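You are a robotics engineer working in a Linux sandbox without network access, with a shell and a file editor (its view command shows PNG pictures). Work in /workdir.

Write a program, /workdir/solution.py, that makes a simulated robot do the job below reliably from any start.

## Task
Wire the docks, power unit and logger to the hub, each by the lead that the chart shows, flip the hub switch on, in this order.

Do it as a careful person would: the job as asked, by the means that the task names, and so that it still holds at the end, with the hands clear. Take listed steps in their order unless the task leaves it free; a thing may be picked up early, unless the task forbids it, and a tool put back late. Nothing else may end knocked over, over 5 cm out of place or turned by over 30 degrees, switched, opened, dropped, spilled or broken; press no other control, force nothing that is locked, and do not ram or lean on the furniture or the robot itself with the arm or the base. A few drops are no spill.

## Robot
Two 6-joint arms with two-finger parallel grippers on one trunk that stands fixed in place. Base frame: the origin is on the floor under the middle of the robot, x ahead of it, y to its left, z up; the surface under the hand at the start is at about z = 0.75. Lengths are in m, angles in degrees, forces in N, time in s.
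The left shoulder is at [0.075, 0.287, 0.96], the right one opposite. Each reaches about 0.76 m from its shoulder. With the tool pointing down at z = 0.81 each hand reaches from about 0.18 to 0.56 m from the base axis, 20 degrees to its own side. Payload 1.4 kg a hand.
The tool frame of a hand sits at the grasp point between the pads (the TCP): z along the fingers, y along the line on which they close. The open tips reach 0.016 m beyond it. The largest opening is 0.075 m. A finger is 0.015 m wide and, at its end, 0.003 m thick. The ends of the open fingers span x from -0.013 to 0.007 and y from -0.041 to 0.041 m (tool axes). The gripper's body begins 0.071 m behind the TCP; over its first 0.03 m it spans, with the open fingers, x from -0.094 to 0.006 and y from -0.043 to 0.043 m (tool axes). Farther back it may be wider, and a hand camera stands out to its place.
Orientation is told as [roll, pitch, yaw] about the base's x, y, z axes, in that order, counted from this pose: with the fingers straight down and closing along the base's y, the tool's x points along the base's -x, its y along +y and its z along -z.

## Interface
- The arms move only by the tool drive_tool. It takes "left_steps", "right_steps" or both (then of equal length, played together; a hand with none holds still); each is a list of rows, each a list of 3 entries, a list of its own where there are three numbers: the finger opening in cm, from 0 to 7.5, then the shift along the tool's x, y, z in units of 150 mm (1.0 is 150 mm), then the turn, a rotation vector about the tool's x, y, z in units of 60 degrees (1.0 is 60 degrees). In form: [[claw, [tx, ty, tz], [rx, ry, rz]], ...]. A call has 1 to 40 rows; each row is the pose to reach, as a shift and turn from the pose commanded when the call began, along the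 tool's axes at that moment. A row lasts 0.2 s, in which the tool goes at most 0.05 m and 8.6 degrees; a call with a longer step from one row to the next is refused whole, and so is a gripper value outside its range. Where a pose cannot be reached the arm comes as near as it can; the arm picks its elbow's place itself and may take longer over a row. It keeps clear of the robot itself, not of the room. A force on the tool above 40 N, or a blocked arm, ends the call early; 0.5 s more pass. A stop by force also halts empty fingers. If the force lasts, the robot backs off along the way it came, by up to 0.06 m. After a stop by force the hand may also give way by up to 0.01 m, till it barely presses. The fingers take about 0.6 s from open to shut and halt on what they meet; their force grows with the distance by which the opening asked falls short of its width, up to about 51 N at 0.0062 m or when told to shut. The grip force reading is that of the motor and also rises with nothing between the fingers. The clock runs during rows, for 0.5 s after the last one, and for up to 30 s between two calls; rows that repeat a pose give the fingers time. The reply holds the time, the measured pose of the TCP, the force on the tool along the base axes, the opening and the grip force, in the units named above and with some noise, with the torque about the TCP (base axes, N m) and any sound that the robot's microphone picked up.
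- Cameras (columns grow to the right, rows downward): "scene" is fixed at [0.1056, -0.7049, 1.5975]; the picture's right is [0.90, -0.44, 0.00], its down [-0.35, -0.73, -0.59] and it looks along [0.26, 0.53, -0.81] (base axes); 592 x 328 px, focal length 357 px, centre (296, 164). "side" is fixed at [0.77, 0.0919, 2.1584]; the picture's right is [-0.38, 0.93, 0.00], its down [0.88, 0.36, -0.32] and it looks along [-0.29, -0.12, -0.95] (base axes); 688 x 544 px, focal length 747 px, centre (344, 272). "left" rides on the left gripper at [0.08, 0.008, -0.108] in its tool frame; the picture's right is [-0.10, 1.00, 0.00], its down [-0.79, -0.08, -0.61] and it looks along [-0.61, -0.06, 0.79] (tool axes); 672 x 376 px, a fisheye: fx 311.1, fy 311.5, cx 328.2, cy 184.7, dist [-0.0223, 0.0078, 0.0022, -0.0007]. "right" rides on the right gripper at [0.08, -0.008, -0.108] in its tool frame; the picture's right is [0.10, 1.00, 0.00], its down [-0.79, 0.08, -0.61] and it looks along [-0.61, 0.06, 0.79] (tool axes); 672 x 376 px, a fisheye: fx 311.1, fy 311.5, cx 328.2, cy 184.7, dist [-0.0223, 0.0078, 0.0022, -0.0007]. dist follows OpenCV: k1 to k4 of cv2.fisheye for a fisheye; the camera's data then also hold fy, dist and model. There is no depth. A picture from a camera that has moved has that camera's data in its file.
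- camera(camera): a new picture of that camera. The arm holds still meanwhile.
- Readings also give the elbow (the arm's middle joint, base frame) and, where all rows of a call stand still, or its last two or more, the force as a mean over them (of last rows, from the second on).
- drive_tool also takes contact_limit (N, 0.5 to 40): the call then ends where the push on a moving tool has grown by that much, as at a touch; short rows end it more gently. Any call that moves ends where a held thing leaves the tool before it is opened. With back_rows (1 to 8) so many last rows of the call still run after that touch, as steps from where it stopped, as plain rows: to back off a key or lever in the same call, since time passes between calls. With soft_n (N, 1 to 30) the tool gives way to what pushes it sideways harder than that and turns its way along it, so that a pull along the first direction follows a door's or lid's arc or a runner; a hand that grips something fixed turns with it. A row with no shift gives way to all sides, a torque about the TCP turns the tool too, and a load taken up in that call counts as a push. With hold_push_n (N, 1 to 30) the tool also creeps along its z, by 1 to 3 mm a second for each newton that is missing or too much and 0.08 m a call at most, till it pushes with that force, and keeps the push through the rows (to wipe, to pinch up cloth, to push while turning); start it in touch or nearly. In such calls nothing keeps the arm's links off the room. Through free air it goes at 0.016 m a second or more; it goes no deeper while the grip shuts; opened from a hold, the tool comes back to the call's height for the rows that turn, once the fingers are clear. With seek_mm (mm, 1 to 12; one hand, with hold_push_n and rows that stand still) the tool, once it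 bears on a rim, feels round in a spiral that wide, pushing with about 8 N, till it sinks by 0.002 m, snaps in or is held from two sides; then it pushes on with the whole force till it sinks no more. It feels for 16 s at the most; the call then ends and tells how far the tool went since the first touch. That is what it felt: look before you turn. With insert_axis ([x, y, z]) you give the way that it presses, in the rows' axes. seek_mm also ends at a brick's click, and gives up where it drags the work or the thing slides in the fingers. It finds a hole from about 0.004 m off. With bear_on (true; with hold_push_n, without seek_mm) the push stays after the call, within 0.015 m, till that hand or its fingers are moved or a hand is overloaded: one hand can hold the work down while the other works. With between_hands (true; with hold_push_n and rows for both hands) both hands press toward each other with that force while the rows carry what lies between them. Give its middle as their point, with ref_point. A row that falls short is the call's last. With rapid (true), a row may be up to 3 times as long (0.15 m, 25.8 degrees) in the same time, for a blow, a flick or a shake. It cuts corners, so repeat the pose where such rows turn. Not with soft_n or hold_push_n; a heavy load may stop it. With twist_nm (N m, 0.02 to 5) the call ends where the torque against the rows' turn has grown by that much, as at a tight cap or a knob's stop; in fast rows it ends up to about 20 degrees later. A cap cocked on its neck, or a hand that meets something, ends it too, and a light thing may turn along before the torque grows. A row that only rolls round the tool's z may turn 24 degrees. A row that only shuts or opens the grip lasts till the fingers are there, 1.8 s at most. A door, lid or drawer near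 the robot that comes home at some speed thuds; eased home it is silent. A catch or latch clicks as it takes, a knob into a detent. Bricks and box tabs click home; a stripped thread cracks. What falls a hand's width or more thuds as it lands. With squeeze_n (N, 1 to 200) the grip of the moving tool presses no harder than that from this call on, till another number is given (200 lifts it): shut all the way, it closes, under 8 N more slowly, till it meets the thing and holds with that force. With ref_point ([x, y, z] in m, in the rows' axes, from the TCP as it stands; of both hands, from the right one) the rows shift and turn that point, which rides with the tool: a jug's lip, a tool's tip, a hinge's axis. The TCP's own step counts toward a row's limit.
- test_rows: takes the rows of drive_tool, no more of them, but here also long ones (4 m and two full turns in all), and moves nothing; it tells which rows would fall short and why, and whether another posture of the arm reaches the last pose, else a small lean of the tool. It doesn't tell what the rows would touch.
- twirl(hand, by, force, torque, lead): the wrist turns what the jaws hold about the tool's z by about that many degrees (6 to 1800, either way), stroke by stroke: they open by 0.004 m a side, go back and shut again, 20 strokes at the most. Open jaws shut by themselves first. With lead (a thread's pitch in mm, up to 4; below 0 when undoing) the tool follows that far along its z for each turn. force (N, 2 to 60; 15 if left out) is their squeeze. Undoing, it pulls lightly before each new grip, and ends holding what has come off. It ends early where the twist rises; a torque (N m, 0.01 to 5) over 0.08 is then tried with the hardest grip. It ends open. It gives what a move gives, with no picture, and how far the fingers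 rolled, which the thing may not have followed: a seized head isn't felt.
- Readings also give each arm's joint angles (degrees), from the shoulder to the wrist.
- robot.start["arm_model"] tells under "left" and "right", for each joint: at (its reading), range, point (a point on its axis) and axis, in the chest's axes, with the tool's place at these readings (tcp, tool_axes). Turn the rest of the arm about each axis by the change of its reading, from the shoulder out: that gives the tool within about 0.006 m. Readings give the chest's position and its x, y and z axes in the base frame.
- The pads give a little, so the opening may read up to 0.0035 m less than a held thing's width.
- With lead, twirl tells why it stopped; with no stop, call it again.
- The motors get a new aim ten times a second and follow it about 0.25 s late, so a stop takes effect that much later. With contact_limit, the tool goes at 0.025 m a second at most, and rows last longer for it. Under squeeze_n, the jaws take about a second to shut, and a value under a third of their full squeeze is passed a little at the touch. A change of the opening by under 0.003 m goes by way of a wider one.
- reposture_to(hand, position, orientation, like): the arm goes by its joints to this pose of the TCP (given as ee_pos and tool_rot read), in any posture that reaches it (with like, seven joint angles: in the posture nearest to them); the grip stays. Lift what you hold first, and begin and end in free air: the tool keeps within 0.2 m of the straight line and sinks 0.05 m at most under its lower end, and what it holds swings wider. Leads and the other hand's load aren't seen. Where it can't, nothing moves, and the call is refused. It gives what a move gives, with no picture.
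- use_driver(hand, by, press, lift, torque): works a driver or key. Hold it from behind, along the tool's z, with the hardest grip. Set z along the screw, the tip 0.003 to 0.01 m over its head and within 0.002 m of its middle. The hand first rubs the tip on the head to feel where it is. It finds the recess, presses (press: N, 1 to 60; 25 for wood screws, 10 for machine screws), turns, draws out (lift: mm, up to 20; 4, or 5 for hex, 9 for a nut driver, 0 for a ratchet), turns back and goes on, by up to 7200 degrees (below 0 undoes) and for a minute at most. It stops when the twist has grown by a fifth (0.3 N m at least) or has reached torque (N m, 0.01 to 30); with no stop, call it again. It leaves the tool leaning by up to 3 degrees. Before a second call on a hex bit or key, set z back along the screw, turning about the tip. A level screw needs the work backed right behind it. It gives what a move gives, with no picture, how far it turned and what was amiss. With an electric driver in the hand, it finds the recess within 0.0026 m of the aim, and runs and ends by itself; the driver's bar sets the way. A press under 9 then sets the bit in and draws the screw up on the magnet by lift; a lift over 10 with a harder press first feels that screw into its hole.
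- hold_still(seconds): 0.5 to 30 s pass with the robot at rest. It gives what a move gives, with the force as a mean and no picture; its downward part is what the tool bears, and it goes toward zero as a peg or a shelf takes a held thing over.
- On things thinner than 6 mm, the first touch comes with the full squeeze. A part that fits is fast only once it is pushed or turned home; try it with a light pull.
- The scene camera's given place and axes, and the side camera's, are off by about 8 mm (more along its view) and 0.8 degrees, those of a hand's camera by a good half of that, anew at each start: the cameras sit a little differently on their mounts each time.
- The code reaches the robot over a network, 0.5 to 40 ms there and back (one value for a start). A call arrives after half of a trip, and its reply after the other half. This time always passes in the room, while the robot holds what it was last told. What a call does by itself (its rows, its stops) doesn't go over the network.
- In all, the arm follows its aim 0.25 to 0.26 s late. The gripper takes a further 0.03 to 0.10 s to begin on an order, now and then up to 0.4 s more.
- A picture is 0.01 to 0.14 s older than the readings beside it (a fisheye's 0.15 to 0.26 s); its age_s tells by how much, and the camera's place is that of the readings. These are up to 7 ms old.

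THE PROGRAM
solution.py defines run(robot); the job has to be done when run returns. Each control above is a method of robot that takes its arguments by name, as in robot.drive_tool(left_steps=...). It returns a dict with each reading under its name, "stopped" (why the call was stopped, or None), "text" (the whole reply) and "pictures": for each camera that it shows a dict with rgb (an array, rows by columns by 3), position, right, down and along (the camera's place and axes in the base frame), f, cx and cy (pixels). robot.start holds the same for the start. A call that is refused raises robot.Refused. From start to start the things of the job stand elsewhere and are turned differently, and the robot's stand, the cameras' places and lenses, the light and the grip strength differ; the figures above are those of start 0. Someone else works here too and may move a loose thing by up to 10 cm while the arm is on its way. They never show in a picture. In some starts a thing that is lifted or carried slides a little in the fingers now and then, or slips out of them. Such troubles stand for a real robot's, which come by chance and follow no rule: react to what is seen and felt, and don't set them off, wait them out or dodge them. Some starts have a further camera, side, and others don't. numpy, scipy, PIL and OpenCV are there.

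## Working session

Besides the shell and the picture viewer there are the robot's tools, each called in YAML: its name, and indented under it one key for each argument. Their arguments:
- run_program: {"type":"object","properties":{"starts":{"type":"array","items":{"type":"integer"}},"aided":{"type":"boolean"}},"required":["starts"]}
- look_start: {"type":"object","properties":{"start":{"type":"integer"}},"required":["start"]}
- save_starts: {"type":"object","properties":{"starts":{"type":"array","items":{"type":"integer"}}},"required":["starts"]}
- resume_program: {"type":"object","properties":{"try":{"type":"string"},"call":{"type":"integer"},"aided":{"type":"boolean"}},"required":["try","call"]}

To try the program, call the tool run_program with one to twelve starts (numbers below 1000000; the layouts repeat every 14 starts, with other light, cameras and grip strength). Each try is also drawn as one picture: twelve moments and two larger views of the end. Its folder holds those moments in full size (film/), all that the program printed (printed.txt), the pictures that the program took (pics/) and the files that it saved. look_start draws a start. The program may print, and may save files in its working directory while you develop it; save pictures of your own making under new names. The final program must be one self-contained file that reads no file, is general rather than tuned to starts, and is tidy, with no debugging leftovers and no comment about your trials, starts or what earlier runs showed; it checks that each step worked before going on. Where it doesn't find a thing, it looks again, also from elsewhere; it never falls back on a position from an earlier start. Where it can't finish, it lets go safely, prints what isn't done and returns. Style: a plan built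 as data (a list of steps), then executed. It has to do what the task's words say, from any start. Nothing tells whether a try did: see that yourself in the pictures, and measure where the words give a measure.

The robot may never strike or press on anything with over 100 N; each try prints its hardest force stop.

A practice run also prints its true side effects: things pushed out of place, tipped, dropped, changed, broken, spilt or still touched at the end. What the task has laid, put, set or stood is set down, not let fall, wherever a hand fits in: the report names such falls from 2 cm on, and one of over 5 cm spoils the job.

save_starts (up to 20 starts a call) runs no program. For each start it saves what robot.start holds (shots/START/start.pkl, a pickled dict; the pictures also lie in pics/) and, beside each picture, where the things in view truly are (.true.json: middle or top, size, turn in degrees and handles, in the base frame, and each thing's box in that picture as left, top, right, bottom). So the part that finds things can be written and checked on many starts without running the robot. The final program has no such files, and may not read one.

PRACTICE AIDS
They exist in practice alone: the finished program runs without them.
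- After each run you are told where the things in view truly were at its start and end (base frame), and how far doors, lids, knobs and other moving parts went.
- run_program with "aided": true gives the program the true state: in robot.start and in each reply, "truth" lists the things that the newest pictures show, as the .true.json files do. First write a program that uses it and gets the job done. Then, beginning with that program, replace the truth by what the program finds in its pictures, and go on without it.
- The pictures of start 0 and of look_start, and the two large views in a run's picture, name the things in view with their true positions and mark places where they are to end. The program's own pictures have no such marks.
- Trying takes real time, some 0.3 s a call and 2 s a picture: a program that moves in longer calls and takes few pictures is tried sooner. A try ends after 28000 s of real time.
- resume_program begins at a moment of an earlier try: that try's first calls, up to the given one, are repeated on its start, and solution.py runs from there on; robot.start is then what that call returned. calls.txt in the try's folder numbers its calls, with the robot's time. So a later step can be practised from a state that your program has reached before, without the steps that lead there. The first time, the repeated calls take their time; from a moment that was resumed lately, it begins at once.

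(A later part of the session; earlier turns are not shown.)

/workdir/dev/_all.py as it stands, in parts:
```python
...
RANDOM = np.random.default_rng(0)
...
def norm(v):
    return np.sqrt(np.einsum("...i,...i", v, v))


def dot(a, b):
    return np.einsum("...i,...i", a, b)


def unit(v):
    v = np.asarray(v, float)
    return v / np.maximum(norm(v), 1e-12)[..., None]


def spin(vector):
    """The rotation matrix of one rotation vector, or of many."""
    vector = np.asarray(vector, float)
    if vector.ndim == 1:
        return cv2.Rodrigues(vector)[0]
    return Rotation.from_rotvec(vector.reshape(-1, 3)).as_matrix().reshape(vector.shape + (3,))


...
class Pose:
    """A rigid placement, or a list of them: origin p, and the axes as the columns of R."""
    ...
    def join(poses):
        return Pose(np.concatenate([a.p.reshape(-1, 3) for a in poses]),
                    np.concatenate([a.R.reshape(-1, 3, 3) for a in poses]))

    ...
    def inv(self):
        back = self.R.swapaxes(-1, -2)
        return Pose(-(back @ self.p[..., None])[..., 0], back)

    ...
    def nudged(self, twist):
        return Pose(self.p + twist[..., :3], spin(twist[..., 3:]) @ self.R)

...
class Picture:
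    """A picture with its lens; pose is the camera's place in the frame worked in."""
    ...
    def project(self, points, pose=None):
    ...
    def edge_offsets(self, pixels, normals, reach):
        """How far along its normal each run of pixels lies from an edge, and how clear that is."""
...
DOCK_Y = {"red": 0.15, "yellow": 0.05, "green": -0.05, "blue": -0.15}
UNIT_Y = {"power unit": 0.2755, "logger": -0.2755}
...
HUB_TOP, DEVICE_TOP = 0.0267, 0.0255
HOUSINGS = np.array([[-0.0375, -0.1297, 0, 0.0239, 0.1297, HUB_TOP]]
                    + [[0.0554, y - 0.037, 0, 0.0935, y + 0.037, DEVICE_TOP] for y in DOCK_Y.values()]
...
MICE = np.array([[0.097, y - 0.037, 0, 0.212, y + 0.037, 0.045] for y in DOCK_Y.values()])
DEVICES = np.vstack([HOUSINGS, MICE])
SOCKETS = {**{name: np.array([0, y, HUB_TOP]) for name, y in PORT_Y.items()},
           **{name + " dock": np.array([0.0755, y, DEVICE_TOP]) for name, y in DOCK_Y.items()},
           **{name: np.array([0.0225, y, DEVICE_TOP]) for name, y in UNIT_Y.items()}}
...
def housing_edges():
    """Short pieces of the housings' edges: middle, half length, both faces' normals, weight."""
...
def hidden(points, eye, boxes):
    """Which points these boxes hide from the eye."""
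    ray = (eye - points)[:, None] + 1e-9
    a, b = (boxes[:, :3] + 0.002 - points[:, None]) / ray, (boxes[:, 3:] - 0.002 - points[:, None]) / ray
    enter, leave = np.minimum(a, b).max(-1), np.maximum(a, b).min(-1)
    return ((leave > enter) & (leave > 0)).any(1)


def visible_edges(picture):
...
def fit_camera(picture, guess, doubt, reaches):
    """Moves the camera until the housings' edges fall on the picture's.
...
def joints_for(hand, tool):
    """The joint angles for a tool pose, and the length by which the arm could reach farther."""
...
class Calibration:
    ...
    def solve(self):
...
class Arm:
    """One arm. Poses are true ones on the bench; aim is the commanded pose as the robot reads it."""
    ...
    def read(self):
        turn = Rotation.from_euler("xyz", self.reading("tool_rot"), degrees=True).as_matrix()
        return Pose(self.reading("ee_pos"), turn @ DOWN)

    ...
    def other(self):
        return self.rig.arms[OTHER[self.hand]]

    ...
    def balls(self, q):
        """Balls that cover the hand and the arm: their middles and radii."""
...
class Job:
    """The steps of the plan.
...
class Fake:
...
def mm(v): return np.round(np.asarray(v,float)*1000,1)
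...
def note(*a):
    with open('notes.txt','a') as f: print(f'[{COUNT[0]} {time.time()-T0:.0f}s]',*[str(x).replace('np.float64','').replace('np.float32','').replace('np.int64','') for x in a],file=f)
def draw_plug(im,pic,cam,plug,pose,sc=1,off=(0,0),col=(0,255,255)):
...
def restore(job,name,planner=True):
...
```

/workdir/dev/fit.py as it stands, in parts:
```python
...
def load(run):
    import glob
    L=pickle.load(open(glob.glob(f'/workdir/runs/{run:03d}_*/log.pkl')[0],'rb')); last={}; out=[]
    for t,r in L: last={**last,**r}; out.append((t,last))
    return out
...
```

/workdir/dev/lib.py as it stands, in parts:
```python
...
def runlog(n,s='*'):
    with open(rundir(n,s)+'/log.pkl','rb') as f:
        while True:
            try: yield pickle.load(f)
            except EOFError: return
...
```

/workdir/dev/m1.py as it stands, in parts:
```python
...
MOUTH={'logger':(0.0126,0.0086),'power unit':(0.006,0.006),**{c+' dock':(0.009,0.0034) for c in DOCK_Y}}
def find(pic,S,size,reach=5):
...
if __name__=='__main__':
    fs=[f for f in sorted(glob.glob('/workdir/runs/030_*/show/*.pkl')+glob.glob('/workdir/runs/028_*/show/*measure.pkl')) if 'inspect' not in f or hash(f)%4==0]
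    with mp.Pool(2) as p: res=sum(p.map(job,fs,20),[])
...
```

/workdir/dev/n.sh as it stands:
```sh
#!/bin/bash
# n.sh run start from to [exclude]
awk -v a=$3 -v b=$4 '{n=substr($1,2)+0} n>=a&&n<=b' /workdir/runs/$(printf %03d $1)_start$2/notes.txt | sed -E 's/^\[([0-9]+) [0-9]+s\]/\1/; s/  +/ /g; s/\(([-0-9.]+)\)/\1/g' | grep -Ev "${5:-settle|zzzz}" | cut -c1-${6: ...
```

```bash
cd /workdir/dev; cat > m2.py <<'E'
# bundle adjustment of the devices' shape, with the sockets' mouths
from lib import *
from m1 import find,MOUTH
import multiprocessing as mp, lib
G=lib.__dict__
names='hx0 hx1 hy htop dx0 dx1 dw dtop ux0 ux1 uy uw utop dsx dsz usx usy usz'.split()
P0=np.array([-0.0375,0.0239,0.1297,0.0267,0.0554,0.0935,0.037,0.0255,-0.0033,0.1054,0.2755,0.038,0.0265,0.0748,0.0263,0.0216,0.2757,0.0272])
def geometry(P):
    hx0,hx1,hy,htop,dx0,dx1,dw,dtop,ux0,ux1,uy,uw,utop,dsx,dsz,usx,usy,usz=P
    G['HOUSINGS']=np.array([[hx0,-hy,0,hx1,hy,htop]]+[[dx0,y-dw,0,dx1,y+dw,dtop] for y in DOCK_Y.values()]+[[ux0,y-uw,0,ux1,y+uw,utop] for y in(uy,-uy)])
    S=np.array([[usx,-usy,usz],[usx,usy,usz]]+[[dsx,y,dsz] for y in DOCK_Y.values()])
    return housing_edges(),S
def job(a):
    k,P,pose=a; data,cam,depth=ITEMS[k]
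    E,S=geometry(P); G['EDGES']=E; G['DEVICES']=np.vstack([G['HOUSINGS'],MICE])
    D=[geometry(P+1e-6*e) for e in np.eye(len(P))]; dE=np.stack([(d[0][:,:3]-E[:,:3])/1e-6 for d in D],-1); dS=np.stack([(d[1]-S)/1e-6 for d in D],-1)
    pic=Picture(data); pic.depth=depth.astype(np.float32); pic.pose=guess=Pose(*cam)
    doubt=np.diag([0.0015**2]*3+[0.006**2]*3)
    agree,share,_=fit_camera(pic,guess,doubt,[4,3,2,2])
    if agree<30 or share<0.45: return None
    points,runs,normals,weight=visible_edges(pic); off,st=pic.edge_offsets(runs,normals,3)
    idx=norm(points[:,None]-E[:,:3]).argmin(1); w=weight*np.minimum(st/0.12,1)*(st>0.04)/(0.6*(1+(off/0.7)**2))**2
    dP=dE[idx]; pts,nm,r=list(points),list(normals),list(off); w=list(w); dP=list(dP); n0=len(r)
    for j,(name,size) in enumerate(MOUTH.items()):
        v=S[j]-pic.pose.p
        if norm(v)<0.35 and -unit(v)[2]>0.12 and unit(v)@pic.pose.z>0.7 and not hidden(S[j][None]+0.001*Z,pic.pose.p,DEVICES)[0]:
            f=find(pic,S[j],size,3)
            if f and np.abs(f[0]).max()<2.9 and f[1]>(0.5 if j<2 else 0.22):
                for c in (0,1): pts.append(S[j]); nm.append(np.eye(2)[c]); r.append(f[0][c]); w.append(2/(0.5*(1+(norm(f[0])/0.8)**2))**2); dP.append(dS[j])
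    pts,nm,r,w,dP=map(np.array,(pts,nm,r,w,dP)); base=pic.project(pts)
    Jc=(dot(pic.project(pic.pose.nudged(1e-5*np.eye(6)).inv()@pts,Pose())-base,nm)).T/1e-5
    Jx=np.stack([dot(pic.project(pts+1e-5*e)-base,nm)/1e-5 for e in np.eye(3)],-1); Jp=np.einsum('ni,nip->np',Jx,dP)
    Hc=np.linalg.inv(Jc.T@(Jc*w[:,None])+np.linalg.inv(4*doubt)); B=Jp.T@(Jc*w[:,None])
    return Jp.T@(Jp*w[:,None])-B@Hc@B.T, Jp.T@(w*r)-B@Hc@(Jc.T@(w*r)), agree, share, np.abs(r[n0:])
fs=[f for f in sorted(glob.glob('/workdir/runs/030_*/show/*.pkl')) if 'inspect' not in f]
ITEMS=[]
for f in fs:
    for data,cam,depth,behind,args in pickle.load(open(f,'rb'))[0]:
        p=Pose(*cam); near=max(unit(SOCKETS[s]-p.p)@p.z-norm(SOCKETS[s]-p.p) for s in UNIT_Y)>0.55
        if RANDOM.random()<(0.7 if near else 0.15): ITEMS.append((data,cam,np.where(depth>0.14,9,depth)))
print(len(ITEMS)); P=P0.copy()
for it in range(5):
    with mp.Pool(2) as p: res=[r for r in p.map(job,[(k,P,None) for k in range(len(ITEMS))],10) if r]
    H=sum(r[0] for r in res); g=sum(r[1] for r in res); prior=np.diag([1e14 if n=='hx0' else 1e5 for n in names])
    P=P+1.5*np.linalg.solve(H+prior,g)
    print(len(res),np.mean([r[2] for r in res]).round(1),np.mean([r[3] for r in res]).round(3),np.median(np.concatenate([r[4] for r in res])).round(2),' '.join(f'{n}={v*1000:.1f}' for n,v in zip(names,P)))
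E
time python3 m2.py
```

```text
621
318 57.2 0.708 0.75 hx0=-37.5 hx1=23.8 hy=129.7 htop=26.8 dx0=55.2 dx1=93.6 dw=36.9 dtop=25.6 ux0=-3.6 ux1=105.3 uy=275.7 uw=37.8 utop=26.0 dsx=74.4 dsz=26.8 usx=21.2 usy=275.8 usz=27.8
331 57.3 0.721 0.5 hx0=-37.5 hx1=23.7 hy=129.7 htop=26.8 dx0=55.1 dx1=93.6 dw=36.8 dtop=25.6 ux0=-3.7 ux1=105.4 uy=275.8 uw=37.6 utop=25.8 dsx=74.2 dsz=26.8 usx=21.4 usy=275.8 usz=27.5
337 57.1 0.721 0.5 hx0=-37.5 hx1=23.7 hy=129.6 htop=26.8 dx0=55.1 dx1=93.5 dw=36.8 dtop=25.7 ux0=-3.8 ux1=105.5 uy=276.0 uw=37.5 utop=25.7 dsx=74.2 dsz=26.8 usx=21.5 usy=275.9 usz=27.5
339 57.3 0.723 0.25 hx0=-37.5 hx1=23.6 hy=129.6 htop=26.9 dx0=55.1 dx1=93.5 dw=36.7 dtop=25.7 ux0=-3.8 ux1=105.6 uy=276.2 uw=37.4 utop=25.7 dsx=74.2 dsz=26.9 usx=21.6 usy=276.0 usz=27.3
335 57.6 0.725 0.25 hx0=-37.5 hx1=23.6 hy=129.6 htop=26.8 dx0=55.1 dx1=93.5 dw=36.7 dtop=25.7 ux0=-3.8 ux1=105.7 uy=276.3 uw=37.3 utop=25.7 dsx=74.0 dsz=26.9 usx=21.6 usy=276.1 usz=27.2
real	1m38.537s
user	3m7.381s
sys	0m4.600s
```

```bash
cd /workdir/dev; cat > st2.py <<'E'
import glob,re,numpy as np,collections,sys
rows=collections.defaultdict(list)
for d in sorted(glob.glob('/workdir/runs/%s_start*'%sys.argv[1])):
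    cur=None
    for l in open(d+'/notes.txt'):
        m=re.match(r'\[(\d+) (\d+)s\] (.*)',l)
        if not m: continue
        n,t,x=m.groups()
        if x.startswith('-----'): w=x.split(); k=w[2]+' '+('dock' if 'dock' in x else 'unit' if 'unit' in x or 'logger' in x else 'hub')
        if x.startswith(('press','wiggle','home')):
            v=np.array(re.findall(r'\[([-0-9. e]+)\]',x)[0].split(),float); s='True' in x
            if x.startswith('home'): cur.append(f'{-v[2]:.1f}'+'!'*s)
            else: cur=[x[0]+f'{-v[2]:.1f}'+'!'*s]; rows[k].append(cur)
for k in sorted(rows): print(k,'::',' '.join(','.join(c) for c in rows[k])[:1100])
E
python3 st2.py 030
```

```text
USB-A hub :: p4.4,10.4! p3.9,7.9,12.8! p3.6,7.2,12.3! p2.5 w2.4 p3.0 w3.1 p2.6 w4.0,6.6,10.1! p2.7 w5.5,12.2! p5.1,7.7,13.2! p5.1,7.6,12.5! p5.6,9.8,12.7! p4.9,9.5,12.9,14.4,15.9 w10.4,11.7,13.1,13.9,15.6 p1.2 w4.2,9.1,11.6! p2.8 w4.4,6.8,8.8,13.1! p5.0,10.9! p6.0,12.7! p6.4,8.9,13.7! p5.2,8.0,13.7! p4.4,12.2! p2.8 w5.8,8.5,13.1! p3.6,12.1! p5.9,11.5,15.7! p1.5 w1.9 p2.4 w2.5 p3.3 w3.5,4.7 p2.5 w3.1 p3.0 w3.1 p3.4,4.6 w3.7,5.9,5.8! p4.2,5.0,6.2,12.7! p4.3,7.9,10.9! p4.5,7.0,11.7! p3.3 w3.4,5.5,5.7! p4.6,6.5,8.6,-2.0 w4.3,6.1,-4.8 p6.1,9.5,15.5! p4.4,7.4,12.0! p3.3 w3.0 p5.7,9.1,14.9! p4.8,10.8! p5.9,9.7,15.1! p3.8,6.4,8.8,-2.3 w8.2,14.8! p2.2 w2.1 p5.4,8.3,12.6! p4.1,7.5,10.4! p3.9,8.1,13.1! p4.0,5.5,7.2,-1.7 w4.6,6.2,-1.9 p6.7,8.7,14.5! p6.0,11.9! p4.9,11.0!
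USB-B hub :: p8.1,11.8,16.6! p-0.3 w-0.3 p-0.4 w-0.1 p0.4 w-0.3 p0.2 w0.1 p-0.7 w-0.8 p0.7 w-0.2 p0.4 w0.4 p-0.2 w-0.1 p-0.1 w0.2 p-0.5 w-0.8 p-1.1 w-1.7 p1.2 w0.5 p-0.4 w-1.0 p2.1 w0.8 p-1.5 w-1.3 p-0.4 w-0.4 p9.2,11.5,12.7,13.0,13.9 w11.1,11.7,12.6,13.2,14.7 p8.4,11.4,12.5,13.3,15.0 w12.5,13.1,13.5,13.8,15.6 p6.3,8.2,10.7,11.2,11.5 w8.4,9.8,10.6,11.1,11.7 p9.9,11.4,13.8,14.3,14.9 w11.0,12.4,13.7,14.3,14.6 p-0.3 w-0.4 p7.6,10.6,15.0! p3.7,5.7,-1.9 w10.3,12.9,12.1! p2.8 w3.4,5.5,-4.3 p8.9,13.3,19.0! p8.4,15.3! p4.9,11.3! p1.3 w8.3,11.0,11.7!
USB-B unit :: p3.2 w7.9,9.9,12.5,16.7,20.8 p3.1 w3.4,4.9,6.6,11.6,14.2 p4.9,6.8,10.3,12.9,15.6 w5.9,7.4,12.1,13.9,15.6 p2.2 w2.2 p3.2 w4.5,7.3,12.3,13.1,14.9 p0.9 w0.8 p8.7,14.1! p7.0,12.8! p-1.1 w-1.6 p9.7,10.5,11.1,12.5,18.1 w9.8,10.4,11.1,12.1,18.3 p9.6,10.3,10.8,11.8,17.9 w9.8,10.4,10.8,11.9,18.2 p9.9,10.8,11.3,12.5,18.7 w9.6,10.9,11.6,13.0,18.4 p10.4,11.0,11.8,13.0,19.2 w10.2,11.0,11.9,13.2,19.8 p9.5,10.5,11.3,12.5,18.8 w9.6,10.5,11.4,13.0,18.9 p9.7,10.4,11.3,12.1,18.6 w9.8,10.5,20.0,18.0 p9.7,10.5,11.3,12.2,18.4 w9.6,10.6,11.5,12.4,14.8 p9.5,10.7,11.2,12.4,19.0 w9.6,10.5,11.2,12.5,18.0 p9.0,10.0,19.8,20.2! p6.1,11.7! p6.5,12.3! p6.5,12.8! p5.9,10.2,12.6! p-0.0 w-0.7 p-0.0 w-0.7 p2.4 w2.3 p5.3,10.3,13.7! p1.2 w1.4 p1.1 w0.9 p2.1 w6.9,8.9,11.2,13.0,10.3 p1.6 w2.3 p0.3 w0.6 p0.8 w0.3 p1.6 w1.4 p2.7 w2.1 p1.1 w0.9 p-0.6 w-0.7 p-0.3 w-1.4 p0.0 w0.1 p-0.0 w-0.6 p-0.2 w0.1 p0.5 p0.3 p0.0 w-0.3 p0.7 w0.1 p7.1,10.0,14.6!
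USB-C dock :: p2.4 w2.9 p2.1 w3.0 p4.0,6.4,11.4! p2.9 w3.2 p3.0 w2.3 p2.0 w2.7 p2.8 w2.6 p1.0 w1.3 p1.6 w1.8 p1.9 w3.8,5.2,9.8! p3.9,10.1! p2.3 w4.3,6.3,10.4! p5.3,9.5! p2.2 w2.1 p1.8 w1.5 p2.2 w4.1,5.2,8.8! p4.0,8.5,13.1! p4.7,6.6,10.9! p4.7,11.4! p2.4 w1.5 p4.3,9.1! p4.9,7.6,12.7! p2.7 w3.0 p3.2 w5.5,7.3,11.2! p4.6,7.9,13.6! p3.7,4.7,5.3 w4.9,6.8,11.7! p1.8 w1.8 p4.6,7.2,12.3! p2.4 w3.5,5.9,10.1! p3.0 w3.5,6.1,9.8! p3.0 w3.9,9.1! p3.7,9.3! p3.3 w3.4,6.3! p2.6 w3.6,7.8! p3.4,4.5 w4.6,7.1,11.7! p4.1,6.8,11.7! p3.8,6.0,9.5!
barrel hub :: p4.1,7.7,11.6! p4.5,10.8! p5.3,8.5,13.4! p4.7,7.6,12.3! p5.9,9.4,15.1! p4.7,6.7,11.4!
barrel unit :: p4.4,10.3! p3.6,9.0! p2.1 w5.6,10.1! p-1.8 w-2.2 p-1.7 w-1.5 p-0.4 w2.7 p-0.5 w3.0 p-0.3 w3.2 p2.4 w1.8 p3.3,4.8,6.2,8.8,12.3 w2.8 p2.7 w2.7 p2.7 w2.6 p2.7 w2.7 p0.6 w0.6 p1.3 w1.5 p1.1 w1.4 p1.6 w2.7 p1.3 w1.1 p1.7 w3.8,7.1,12.4! p4.8,8.4,12.2! p2.9 w3.3 p1.5 w4.2,7.3,12.7! p4.9,7.6,11.7! p3.5,9.3!
```

```bash
cd /workdir/dev; ./n.sh 30 11 2573 2660 'settle|travel' 130 | head -40; ./n.sh 30 11 1755 1800 'settle|travel' 130 | head -24; ./n.sh 30 10 3150 3215 'settle|travel' 130 | head -30
```

```text
2573 measure right 11.2 [-0.4 -0.1 -1.4] [ 0.2 -0.8 0.6] slant 34.0 [53, 46, 45, 27] [[-0.32, 0.61], [-0.15, 0.6]] [(75, 0.69), (3
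2573 plan right 0 4.0 start 1.0 seat 3.0 twist -55 133 0 0
2577 watch -5.7 twist 132
2582 measure right 11.2 [ 0.3 -0.2 1.2] [-0.5 3.8 -0.8] slant 38.0 [23, 12, 10, 6] [[-0.29, 0.43], [-0.04, 0.62]] [(23, 0.44), (20
2592 press [1.7 2.2 1.1] False [-4.1, 0.0, 14.2]
2594 wiggle [6. 1.3 1.6] False [-0.7, 0.2, 6.8]
2596 measure right 11.2 [-0.8 0.1 0. ] [ 0.4 -4.9 0.5] slant 33.0 [22, 1, -2, 2] [[-0.32, 0.48], [-0.01, 0.62]] [(28, 0.43), (18, 
2602 measure right 11.2 [ 7.1 0.1 10.4] [ 2.4 -2. 1. ] slant 36.0 [23, 25, 26, 10] [[-0.04, 0.43], [-0.11, 0.56]] [(25, 0.47), (20
2612 press [-6.9 0.5 -9.7] False [-0.3, -0.2, 8.1]
2614 home 10 [ -7.5 2. -10.5] False [-2.7, 0.7, 12.9]
2616 home 14 [ -8.2 3.5 -11.1] False [-3.4, -0.1, 18.5]
2618 home 18 [-10.1 2.9 -12.5] False [-3.6, -1.0, 23.8]
2620 home 22 [-15.3 5. -18.1] False [-2.9, -0.4, 23.1]
2624 wiggle [-9.7 5.2 -9.8] False [-2.9, 0.8, 7.0]
2626 home 10 [-10.4 5.5 -10.4] False [-2.2, 0.8, 11.0]
2628 home 14 [-11. 6.6 -11.1] False [-4.0, 0.3, 20.7]
2630 home 18 [-12.5 7.1 -12.1] False [-4.3, -0.5, 23.3]
2632 home 22 [-18.4 8.2 -18.3] False [-2.9, 0.2, 23.6]
2634 measure right 11.2 [ 0.9 -0.1 -1.8] [-2.9 -5.1 0.7] slant 31.0 [-5, -14, -14, -19] [[-0.05, 0.36], [-0.32, 0.34]] [(19, 0.25)
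2638 watch -4.0 twist 132
2643 measure right 11.2 [-0.7 0.6 0.1] [-2.9 -0.9 -0.5] slant 35.0 [17, 6, 6, 2] [[-0.04, 0.35], [-0.03, 0.44]] [(22, 0.39), (27, 
2655 press [-9.8 1.3 -9.6] False [-1.1, 0.4, 6.2]
2657 home 10 [-10.1 1.3 -10.3] False [-2.6, 0.5, 16.2]
2659 home 14 [-11.1 2. -10.8] False [-4.1, -1.2, 17.6]
1755 taken 14.0 [ 0.1 -1.2 -0.2]mm [-0. -0.1 0.1]deg
1760 measure right 14.0 [-0.6 0.2 2.1] [ 0.6 0.7 -3. ] slant 36.0 [46, 42, 41, 23] [[-0.15, 0.55], [-0.07, 0.43]] [(56, 0.84), (0,
1760 plan right 0 4.3 start 1.7 seat 2.6 twist 63 3 0 0
1764 watch -5.5 twist -3
1769 measure right 14.0 [ 0.1 -0. 0.9] [ 0.4 -0. 1.3] slant 36.0 [12, 5, -2, -15] [[-0.03, 0.39], [0.0, 0.3]] [(9, 0.47), (16, 0.4
1779 press [-1.5 5.4 -9.2] False [1.7, 0.4, 6.3]
1781 home 10 [ -2.4 6.3 -11.5] False [0.2, -0.2, 10.1]
1783 home 14 [ -2.8 7.6 -12.7] False [-1.4, -0.1, 14.9]
1785 home 18 [ -3.3 8. -13. ] False [-0.1, -1.0, 17.8]
1787 home 22 [ -3.8 8.1 -13.9] False [0.8, -0.2, 21.1]
1791 wiggle [ -1.9 5.7 -11.1] False [2.5, 1.0, 6.2]
1793 home 10 [ -2.4 7.2 -11.7] False [0.2, -0.4, 9.1]
1795 home 14 [ -2.7 7.3 -12.6] False [-0.6, -0.8, 14.8]
1797 home 18 [ -3.3 7.7 -13.2] False [0.0, -0.9, 18.9]
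1799 home 22 [ -5. 8.4 -14.7] False [0.9, 0.4, 22.8]
3151 measure right 10.9 [-1.5 0.2 4.6] [-0.4 12.6 0.1] slant 48.0 [52, 50, 50, 7] [[-0.15, 0.6], [-0.1, 0.48]] [(74, 0.85), (0, 0.
3151 plan right 0 11.8 start 3.5 seat 8.3 twist -76 79 0 0
3155 watch -5.4 twist 77
3160 measure right 10.9 [ 1.3 -0.1 -0.9] [ 0.6 3.5 -0.2] slant 51.0 [19, 18, 18, 16] [[-0.17, 0.47], [-0.04, 0.37]] [(43, 0.57), (
3168 press [-0.3 0.4 -3.2] False [-3.1, -0.1, 8.9]
3170 wiggle [-6.7 -0.6 -7.9] False [-4.4, 0.5, 7.3]
3172 home 10 [-7.5 -1.3 -9.9] False [-3.5, 0.1, 12.8]
3174 home 14 [ -9.4 -1.4 -12.5] False [-3.8, 0.8, 18.1]
3176 home 18 [-11.6 -0.5 -16.7] False [-4.1, -0.1, 20.6]
3178 home 22 [-15.4 -0.7 -20.8] False [-3.0, 0.4, 24.3]
3180 measure right 10.9 [-0. 0. 0.6] [-0.3 3.1 1.1] slant 54.0 [6, -8, -9, -3] [[-0.25, 0.62], [-0.0, 0.26]] [(6, 0.18), (18, 0.5)
3186 measure right 10.9 [-0.6 -0.1 0. ] [-0.5 -4.5 1.2] slant 47.0 [22, 15, 7, 9] [[-0.18, 0.49], [-0.06, 0.36]] [(44, 0.61), (18,
3196 press [-0.7 1. -3.1] False [-4.3, -0.9, 8.0]
3198 wiggle [-1.2 -0.3 -3.4] False [-2.7, 0.8, 8.6]
3200 home 10 [-2. -0.4 -4.9] False [-7.1, 0.9, 18.7]
3202 home 14 [-4.2 -1. -6.6] False [-7.2, 0.4, 21.7]
3204 home 18 [ -7. -1.1 -11.6] False [-7.7, 1.0, 23.8]
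3206 home 22 [-10.9 0.2 -14.2] False [-6.7, 0.8, 24.6]
3208 measure right 10.9 [1.1 0. 0.3] [0.9 4.7 0.5] slant 51.0 [0, -9, -9, -6] [[-0.21, 0.56], [-0.03, 0.21]] [(13, 0.2), (17, 0.47
3212 watch -3.6 twist 75
```

```bash
cd /workdir/dev; grep -h "test:" ../runs/030_*/notes.txt | sed -E 's/.*row [0-9]+: //; s/[-0-9.]+/N/g' | cut -c1-110 | sort | uniq -c | sort -rn | head; grep -h "robot:" ../runs/030_*/notes.txt | sed -E 's/^\[[0-9]+ [0-9]+s\] *//; s/[-0-9.]+/N/g' | cut -c1-200 | sort | uniq -c | sort -rn | head -20; ./n.sh 30 14 1940 1975 'settle' 220; ./n.sh 30 14 2570 2592 'settle' 220
```

```text
      8 the arm would meet the other arm; short by N m and N degrees; no clear posture reaches the la
      7 the arm would meet the other arm; short by N m and N degrees; no clear posture reaches the last p
      6 the arm would meet the other arm; short by N m and N degrees; no clear posture reaches th
      4 the arm would meet the robot's body; short by N m and N degrees; no clear posture reaches the last pose from 
      3 the arm would meet the other arm; short by N m and N degrees; another posture of the arm reaches the last pose
      2 the arm would meet the other arm; short by N m and N degrees; no clear posture reaches the last pose from here
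      2 the arm would meet the other arm; short by N m and N degrees; no clear posture reaches the last pose from he
      2 the arm would meet the other arm; short by N m and N degrees; no clear posture reaches the las
      2 the arm would meet the other arm; short by N m and N degrees; no clear posture reache
      2 the arm would meet the other arm; short by N m and N degrees; another posture of the arm reaches the last
     84 robot: heard: snap
     24 robot: heard: pop
      7 robot: stopped in row N (left hand): the arm was blocked; the commanded pose is now the measured one
      4 robot: right hand out of reach, approached as far as the arm can: row N (row N: the arm would meet the other arm; short by N m and N degrees)
      3 robot: heard: snap | stopped in row N (right hand): the arm was blocked; the commanded pose is now the measured one
      2 robot: the right forearm leant on something, up to N N | stopped in row N (right hand): the arm was blocked; the commanded pose is now the measured one
      2 robot: stopped in row N (right hand): the force on the tool passed its limit at N N (the readings are from after the stop); the commanded pose is now the measured one
      2 robot: stopped in row N (right hand): the arm was blocked; the commanded pose is now the measured one
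      2 robot: stopped in row N (left hand): the force on the tool passed its limit at N N (the readings are from after the stop); the commanded pose is now the measured one
      2 robot: heard: snap | stopped in row N (left hand): the arm was blocked; the commanded pose is now the measured one
      2 robot: heard: pop, pop
      1 robot: right hand out of reach, approached as far as the arm can: row N (row N: the arm would meet the robot's body; short by N m and N degrees)
      1 robot: heard: pop, pop, pop
1941 measure left 10.1 [-0.5 -0. -0.4] [-0.5 3.9 0.2] slant 28.0 [199, 185, 185, 161] [[0.95, 0.64], [0.88, 0.77]] [(10, 0.56), (8, 0.57)] [0. 0. 0.] [0. 0. 0.]
1945 TROUBLE the black plug did not go into the socket power unit
1948 plan left 0 5.3 start 2.0 seat 3.3 twist 87 119 0 0
1948 right travel [-204.3 -239.1 256.8] 80 2.9 [0.2 0. ] 0.2
1950 left travel [ 16.6 269.2 109.8] 0 4.4 [2.8 0.2] 2.8
1954 watch -5.5 twist 125
1954 right travel [-73.7 299.8 90.3] 100 4.4 [0. 0.] 0.7
1955 test: right hand would fall short: row 16, 17, 18, 19, 20, 21 (row 16: the arm would meet the other arm; short by 0.019 m and 1.0 degrees; another posture of the arm 
1955 right travel [-73.7 299.8 90.3] 54 2.7 [0. 0.] 0.1
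1957 robot: the right forearm leant on something, up to 10 N | stopped in row 17 (right hand): the arm was blocked; the commanded pose is now the measured one
1957 TROUBLE stopped in row 17 (right hand): the arm was blocked; the commanded pose is now the measured one
1960 plan left 0 5.3 start 2.0 seat 3.3 twist 125 120 0 0
1960 left travel [ 16.6 269.2 109.8] 0 0.6 [0.3 0.3] 0.3
1964 watch -5.4 twist 127
1964 right travel [-75.1 312.7 86.7] 22 0.7 [0. 0.] 0.0
1966 robot: the right forearm leant on something, up to 19 N | stopped in row 3 (right hand): the arm was blocked; the commanded pose is now the measured one
1966 TROUBLE stopped in row 3 (right hand): the arm was blocked; the commanded pose is now the measured one
1969 lay down [-87.7 223.7 17. ] yaw -31.0 dip 31.4 roll -58.6 1.2
1969 right travel [-204.3 -239.1 256.8] 41 2.2 [0. 0.] 0.1
1970 test: right hand would fall short: row 1, 2, 3, 4, 5, 6, 7, 8, 9, 10, 11, 12, 13, 14 (row 1: the arm would meet the other arm; short by 0.009 m and 1.0 degrees; anoth
1970 right travel [-204.3 -239.1 256.8] 64 2.2 [0. 0.] 0.1
1971 test: right hand would fall short: row 1, 2, 3, 4, 5, 6, 7, 8, 9, 10, 11 (row 1: the arm would meet the other arm; short by 0.005 m and 0.0 degrees; another posture o
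1971 right travel [-204.3 -239.1 256.8] 19 2.1 [0. 0.] 0.0
1972 test: right hand would fall short: row 2, 3, 4, 5, 6, 7, 8, 9, 10, 11, 12 (row 2: the arm would meet the other arm; short by 0.018 m and 2.0 degrees; another posture 
1972 TROUBLE the right arm has no free way
1975 lay down [-113.2 265.3 17.2] yaw -22.5 dip 32.1 roll -57.9 1.1
1975 right travel [-204.3 -239.1 256.8] 62 7.3 [0. 3.] 3.0
2571 plan left 1 10.5 start 1.1 seat 2.5 twist -14 108 1 1 ('left', (0, 0, -13.0), (35, 2, -25.0), 0.4, 3.3, 1.3)
2571 left travel [-132.7 73.4 136.5] 26 1.0 [0. 0.] 0.0
2573 right travel [-97.7 -3.9 170. ] 29 6.5 [0. 3.5] 3.5
2577 measure left 14.0 [ 9.1 0.4 -11. ] [-0.6 18.8 1.7] slant 142.0 [41, 42, 42, -25] [[-0.3, 0.65], [-0.14, 0.4]] [(65, 0.79), (70, 0.81)] [-0.2 0.1 -0.1] [ 0.4 -0.2 0.2]
2577 handover [inf inf inf inf inf inf inf inf inf inf inf inf inf inf inf inf inf inf] 3
2577 TROUBLE there is no room on the plug for the other hand
2580 no plan 7 0 {(0, 'left'): (inf), (1, 'left'): (inf), (2, 'left'): (inf)}
2580 lay down [-90.3 40. 10.2] yaw 52.9 dip -4.1 roll -1.5 -0.9
2580 right travel [-204.5 -239.2 257.4] 36 5.6 [3.5 0. ] 3.5
2582 left travel [-130.8 69.2 56.3] 13 0.7 [0. 0.] 0.0
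2586 robot: stopped in row 4 (left hand): the force on the tool passed its limit at 40 N (the readings are from after the stop); the commanded pose is now the measured one
2586 TROUBLE stopped in row 4 (left hand): the force on the tool passed its limit at 40 N (the readings are from after the stop); the commanded pose is now the measured one
2591 no plan 7 0 {(0, 'left'): (inf), (1, 'left'): (inf), (2, 'left'): (inf)}
2591 lay down [-132.2 -14.5 10.3] yaw 38.7 dip -5.2 roll -1.5 -1.0
2591 left travel [-163.7 23. 57.3] 0 0.2 [0. 0.] 0.0
```

```bash
cd /workdir/dev; cat > ob.py <<'E'
from lib import *
for d in sorted(glob.glob('/workdir/runs/030_start*')):
    s=d.split('start')[-1]; job=Job(Fake(0)); restore(job,glob.glob(d+'/state_0_*.pkl')[0],False); rig=job.rig; last=None
    for n,name,a,r in runlog(30,s):
        if name=='test_rows' and 'other arm' in r['text']:
            hand=list(a)[0].split('_')[0]; arm=rig.arms[hand]; k=int(re.search(r'\(row (\d+)',r['text'])[1])-1
            row=a[hand+'_steps'][k]; P=arm.read@Pose(np.array(row[1])*.15,spin(np.radians(60*np.array(row[2])))); arm.opening=row[0]/100; arm.other.opening=arm.other.gap
            q=joints_for(hand,P)[0]; m,rad=arm.balls(q); m2,rad2=arm.other.balls(arm.other.q)
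            D=norm(m[:,None]-m2)-rad[:,None]-rad2; i,j=np.unravel_index(D.argmin(),D.shape); W=Arm.WRIST_BALLS; DW=D[10:][:,10:]
            print(s,n,hand,k+1,len(a[hand+'_steps']),'gap',mm(D.min()),(i,j),'big',mm(DW.min()),np.array(np.unravel_index(DW.argmin(),DW.shape))+10)
        elif name!='test_rows': rig.readings.update(r)
E
python3 ob.py | sed 's/np.int64//g' | awk 'NR%2==1' | head -40
```

```text
10 2570 left 5 6 gap 27.5 ((9), (1)) big 107.1 [10 10]
11 313 left 5 6 gap 22.4 ((9), (1)) big 110.8 [10 10]
11 1577 right 4 6 gap 21.4 ((14), (9)) big 64.8 [14 10]
13 287 left 6 6 gap 19.7 ((8), (0)) big 106.4 [11 10]
13 1667 left 1 21 gap 16.2 ((9), (14)) big 54.8 [10 14]
14 1673 right 4 9 gap 16.8 ((3), (6)) big 87.0 [10 10]
14 1955 right 16 21 gap 42.0 ((11), (19)) big 42.0 [11 19]
14 1971 right 1 18 gap 23.0 ((4), (16)) big 57.1 [11 17]
14 2952 left 16 21 gap -32.6 ((4), (2)) big 49.7 [10 10]
14 3057 right 3 6 gap 12.1 ((3), (6)) big 93.8 [10 10]
15 1466 right 11 21 gap 23.2 ((13), (5)) big 65.9 [14 10]
9 1766 right 14 17 gap 30.2 ((0), (9)) big 106.9 [20 11]
9 1768 right 16 19 gap 30.2 ((0), (9)) big 106.9 [20 11]
9 1772 right 15 18 gap 33.5 ((0), (9)) big 107.0 [20 11]
9 1776 right 10 17 gap 52.2 ((0), (9)) big 106.8 [20 11]
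9 1778 right 15 18 gap 32.5 ((0), (10)) big 107.4 [20 11]
9 1784 right 13 18 gap 22.3 ((0), (9)) big 107.1 [20 11]
9 1788 right 14 18 gap 35.1 ((0), (9)) big 107.1 [20 11]
9 1790 right 18 21 gap 28.1 ((0), (10)) big 106.8 [20 11]
9 1794 right 14 18 gap 34.5 ((0), (10)) big 107.0 [20 11]
9 1798 right 14 18 gap 31.9 ((0), (9)) big 107.0 [20 11]
9 1800 right 12 17 gap 37.7 ((0), (9)) big 106.9 [20 11]
9 1804 right 13 18 gap 27.4 ((0), (9)) big 106.9 [20 11]
9 1808 right 13 18 gap 33.0 ((0), (9)) big 107.1 [20 11]
9 1810 right 14 18 gap 35.3 ((0), (9)) big 107.2 [20 11]
```

```bash
cd /workdir/dev; ls ../runs/030_start14/glance | awk -F_ '$1>1935&&$1<1990'; ls ../runs/030_start14/glance | awk -F_ '$1>2570&&$1<2600'; cat gl.py; python3 - <<'E'
import cv2,glob,numpy as np
fs=[f for f in sorted(glob.glob('/workdir/runs/030_start14/glance/*.png')) if int(f.split('/')[-1][:4]) in range(1955,1970) or int(f.split('/')[-1][:4]) in range(2585,2590)]
ims=[cv2.resize(cv2.imread(f),None,fx=1.5,fy=1.5,interpolation=cv2.INTER_CUBIC) for f in fs][:4]
while len(ims)<4: ims.append(0*ims[0])
cv2.imwrite('/workdir/view/a.png',np.vstack([np.hstack(ims[:2]),np.hstack(ims[2:])]))
E
```

```text
1946_trouble.png
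1958_trouble.png
1967_trouble.png
1973_trouble.png
2578_trouble.png
2587_trouble.png
# gl.py run start:n ... : glances (the last one at or before n), cropped and enlarged
import sys,glob,cv2,numpy as np,os
ims=[]
for a in sys.argv[2:]:
    s,n=a.split(':')
    fs=[f for f in sorted(glob.glob(f'/workdir/runs/{int(sys.argv[1]):03d}_start{s}/glance/*.png')) if int(os.path.basename(f)[:4])<=int(n)]
    im=cv2.imread(fs[-1]); im=np.clip(255*(im/255.)**0.75,0,255).astype(np.uint8)
    im=cv2.resize(im[20:320,130:500],None,fx=1.6,fy=1.6,interpolation=cv2.INTER_CUBIC); cv2.putText(im,s+':'+os.path.basename(fs[-1])[:-4],(2,14),0,0.5,(0,255,255),1); ims.append(im)
while len(ims)%3: ims.append(0*ims[0])
cv2.imwrite('/workdir/view/a.png',np.vstack([np.hstack(ims[k:k+3]) for k in range(0,len(ims),3)]))
```

View /workdir/view/a.png

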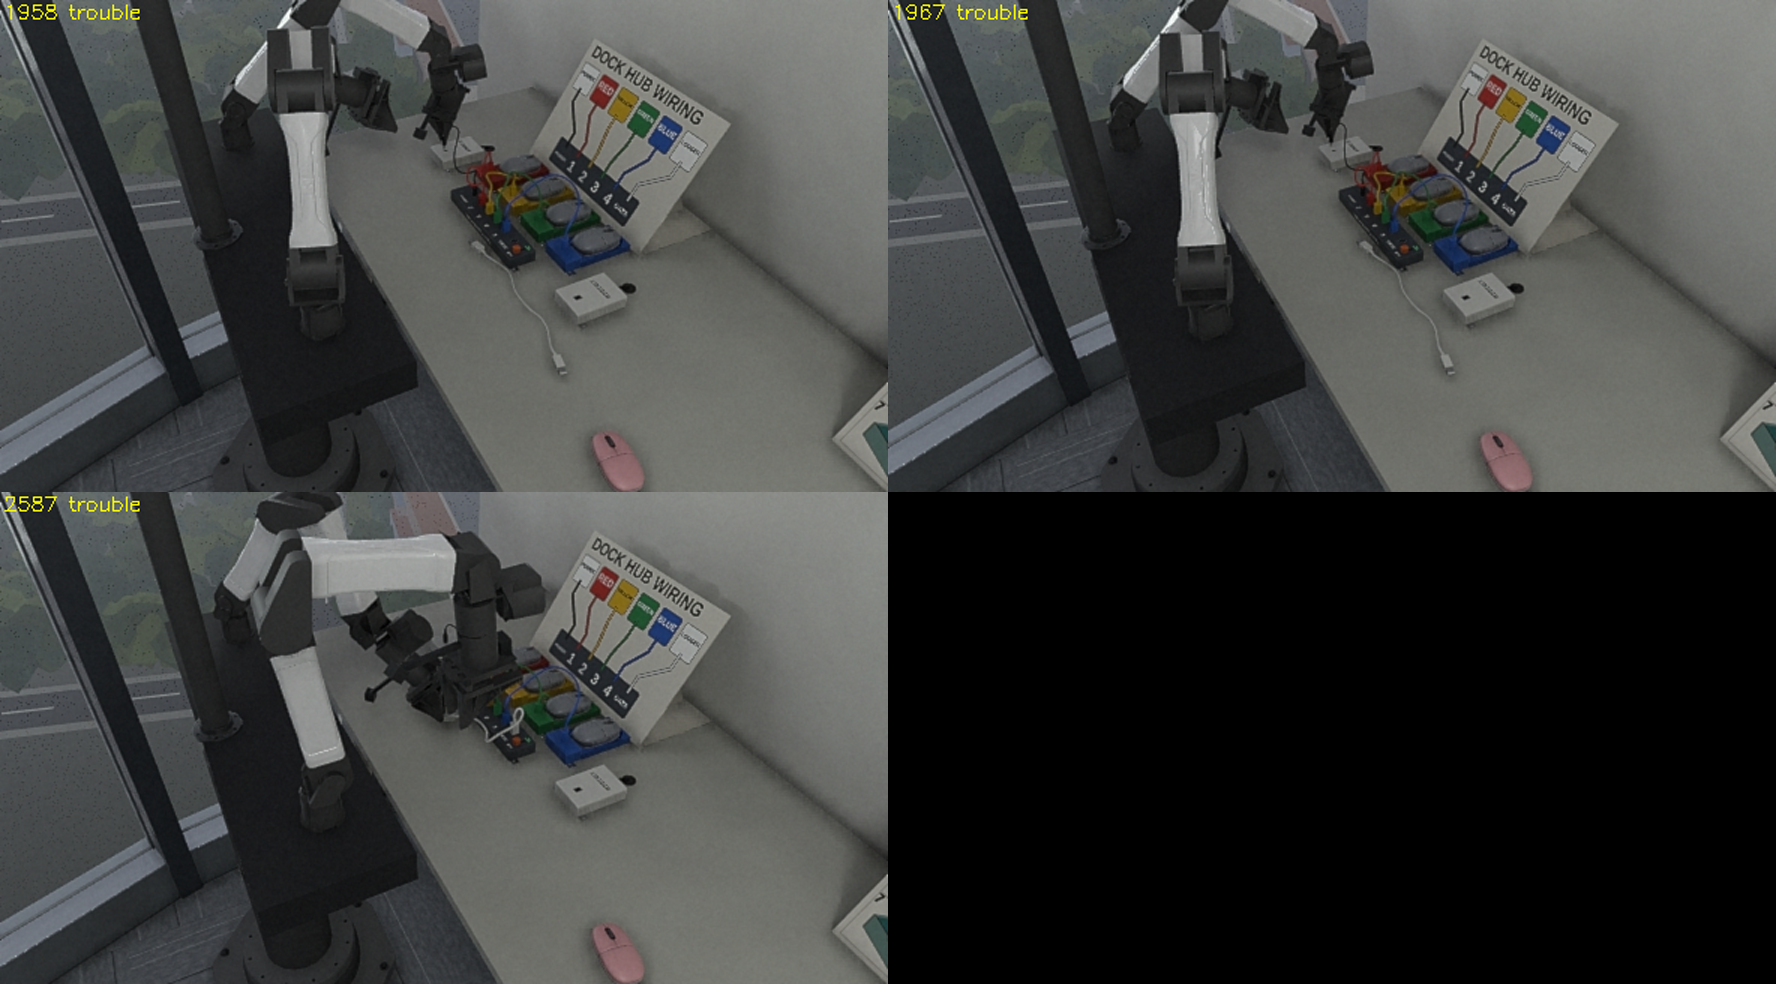

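```bash
cd /workdir/dev; cat > st3.py <<'E'
import glob,re,numpy as np,collections,sys
rows=collections.defaultdict(list)
for d in sorted(glob.glob('/workdir/runs/%s_start*'%sys.argv[1])):
    cur=None
    for l in open(d+'/notes.txt'):
        m=re.match(r'\[(\d+) (\d+)s\] (.*)',l)
        if not m: continue
        n,t,x=m.groups()
        if x.startswith('-----'): w=x.split(); k=w[2]+' '+('dock' if 'dock' in x else 'unit' if 'unit' in x or 'logger' in x else 'hub')
        if x.startswith(('press','wiggle','home')):
            v=np.array(re.findall(r'\[([-0-9. e]+)\]',x)[0].split(),float); s='True' in x
            if not x.startswith('home'): first=v; kind=x[0]
            elif s: rows[k,kind].append([*first,*v])
for k in sorted(rows):
    a=np.array(rows[k]); print(k,len(a),'first',np.median(a[:,:3],0).round(1),'snap',np.median(a[:,3:],0).round(1),'stray at first',np.sort(np.hypot(a[:,0],a[:,1]))[-4:].round(1))
E
python3 st3.py 030; python3 - <<'E'
import pickle
with open('/workdir/runs/030_start14/log.pkl','rb') as f:
    while True:
        n,name,a,r=pickle.load(f)
        if 'pop, pop' in r.get('text',''): print(repr(r['text'][-400:])); print([k for k in r]); break
E
```

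```text
('USB-A hub', 'p') 27 first [-1.4 -0.4 -5. ] snap [ -3.1  -0.4 -12.6] stray at first [2.9 2.9 3.1 4.1]
('USB-A hub', 'w') 8 first [-1.4 -0.5 -4.3] snap [ -2.2   0.2 -11.9] stray at first [2.1 2.2 2.6 4. ]
('USB-B hub', 'p') 5 first [-1.9 -0.4 -8.1] snap [ -3.1   1.9 -15.3] stray at first [2.  2.3 2.5 3.6]
('USB-B hub', 'w') 2 first [-3.6 -0.6 -9.3] snap [ -1.8   0.  -11.9] stray at first [2.2 5. ]
('USB-B unit', 'p') 9 first [-1.8 -0.3 -6.5] snap [ -2.4  -0.1 -12.8] stray at first [2.4 2.8 3.1 7.7]
('USB-C dock', 'p') 13 first [-1.1 -0.2 -4.3] snap [ -2.9   0.2 -11.4] stray at first [2.4 2.7 3.1 3.7]
('USB-C dock', 'w') 11 first [-0.9  0.3 -3.9] snap [-2.3 -0.4 -9.8] stray at first [1.6 2.  2.5 2.9]
('barrel hub', 'p') 6 first [-1.2  0.5 -4.7] snap [ -2.4   0.8 -12. ] stray at first [0.9 2.  2.4 2.4]
('barrel unit', 'p') 5 first [-0.8  0.3 -4.4] snap [ -1.3   0.3 -10.3] stray at first [1.  1.6 1.7 2.2]
('barrel unit', 'w') 3 first [-0.9  2.4 -4.2] snap [ -2.6   4.9 -12.4] stray at first [2.5 2.6 4.7]
", 1.4, 0.23]\nright_finger_gap: 0.0748\nright_grasp_force: 0.0\nright_joint angles: [37.7, 60.0, 0.0, 77.5, -11.4, 129.5, -5.4]\nright_elbow: [0.257, -0.1479, 1.092]\nright joints allow a turn about the tool's z of: [120.0, -120.0]\nchest position: [-0.0001, 0.0001, 0.9601]\nchest axes: [[1.0, 0.0, 0.0003], [0.0, 1.0, 0.0001], [-0.0003, -0.0001, 1.0]]\nheard: pop, pop\nstops so far: 10, the hardest at 40 N"
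['stopped', 'text', 'clock', 'left_ee_pos', 'left_tool_rot', 'left_force', 'left_moment', 'left_finger_gap', 'left_grasp_force', 'left_joint angles', 'left_elbow', 'right_ee_pos', 'right_tool_rot', 'right_force', 'right_moment', 'right_finger_gap', 'right_grasp_force', 'right_joint angles', 'right_elbow', "right joints allow a turn about the tool's z of", 'chest position', 'chest axes', 'heard', 'stops so far']
```

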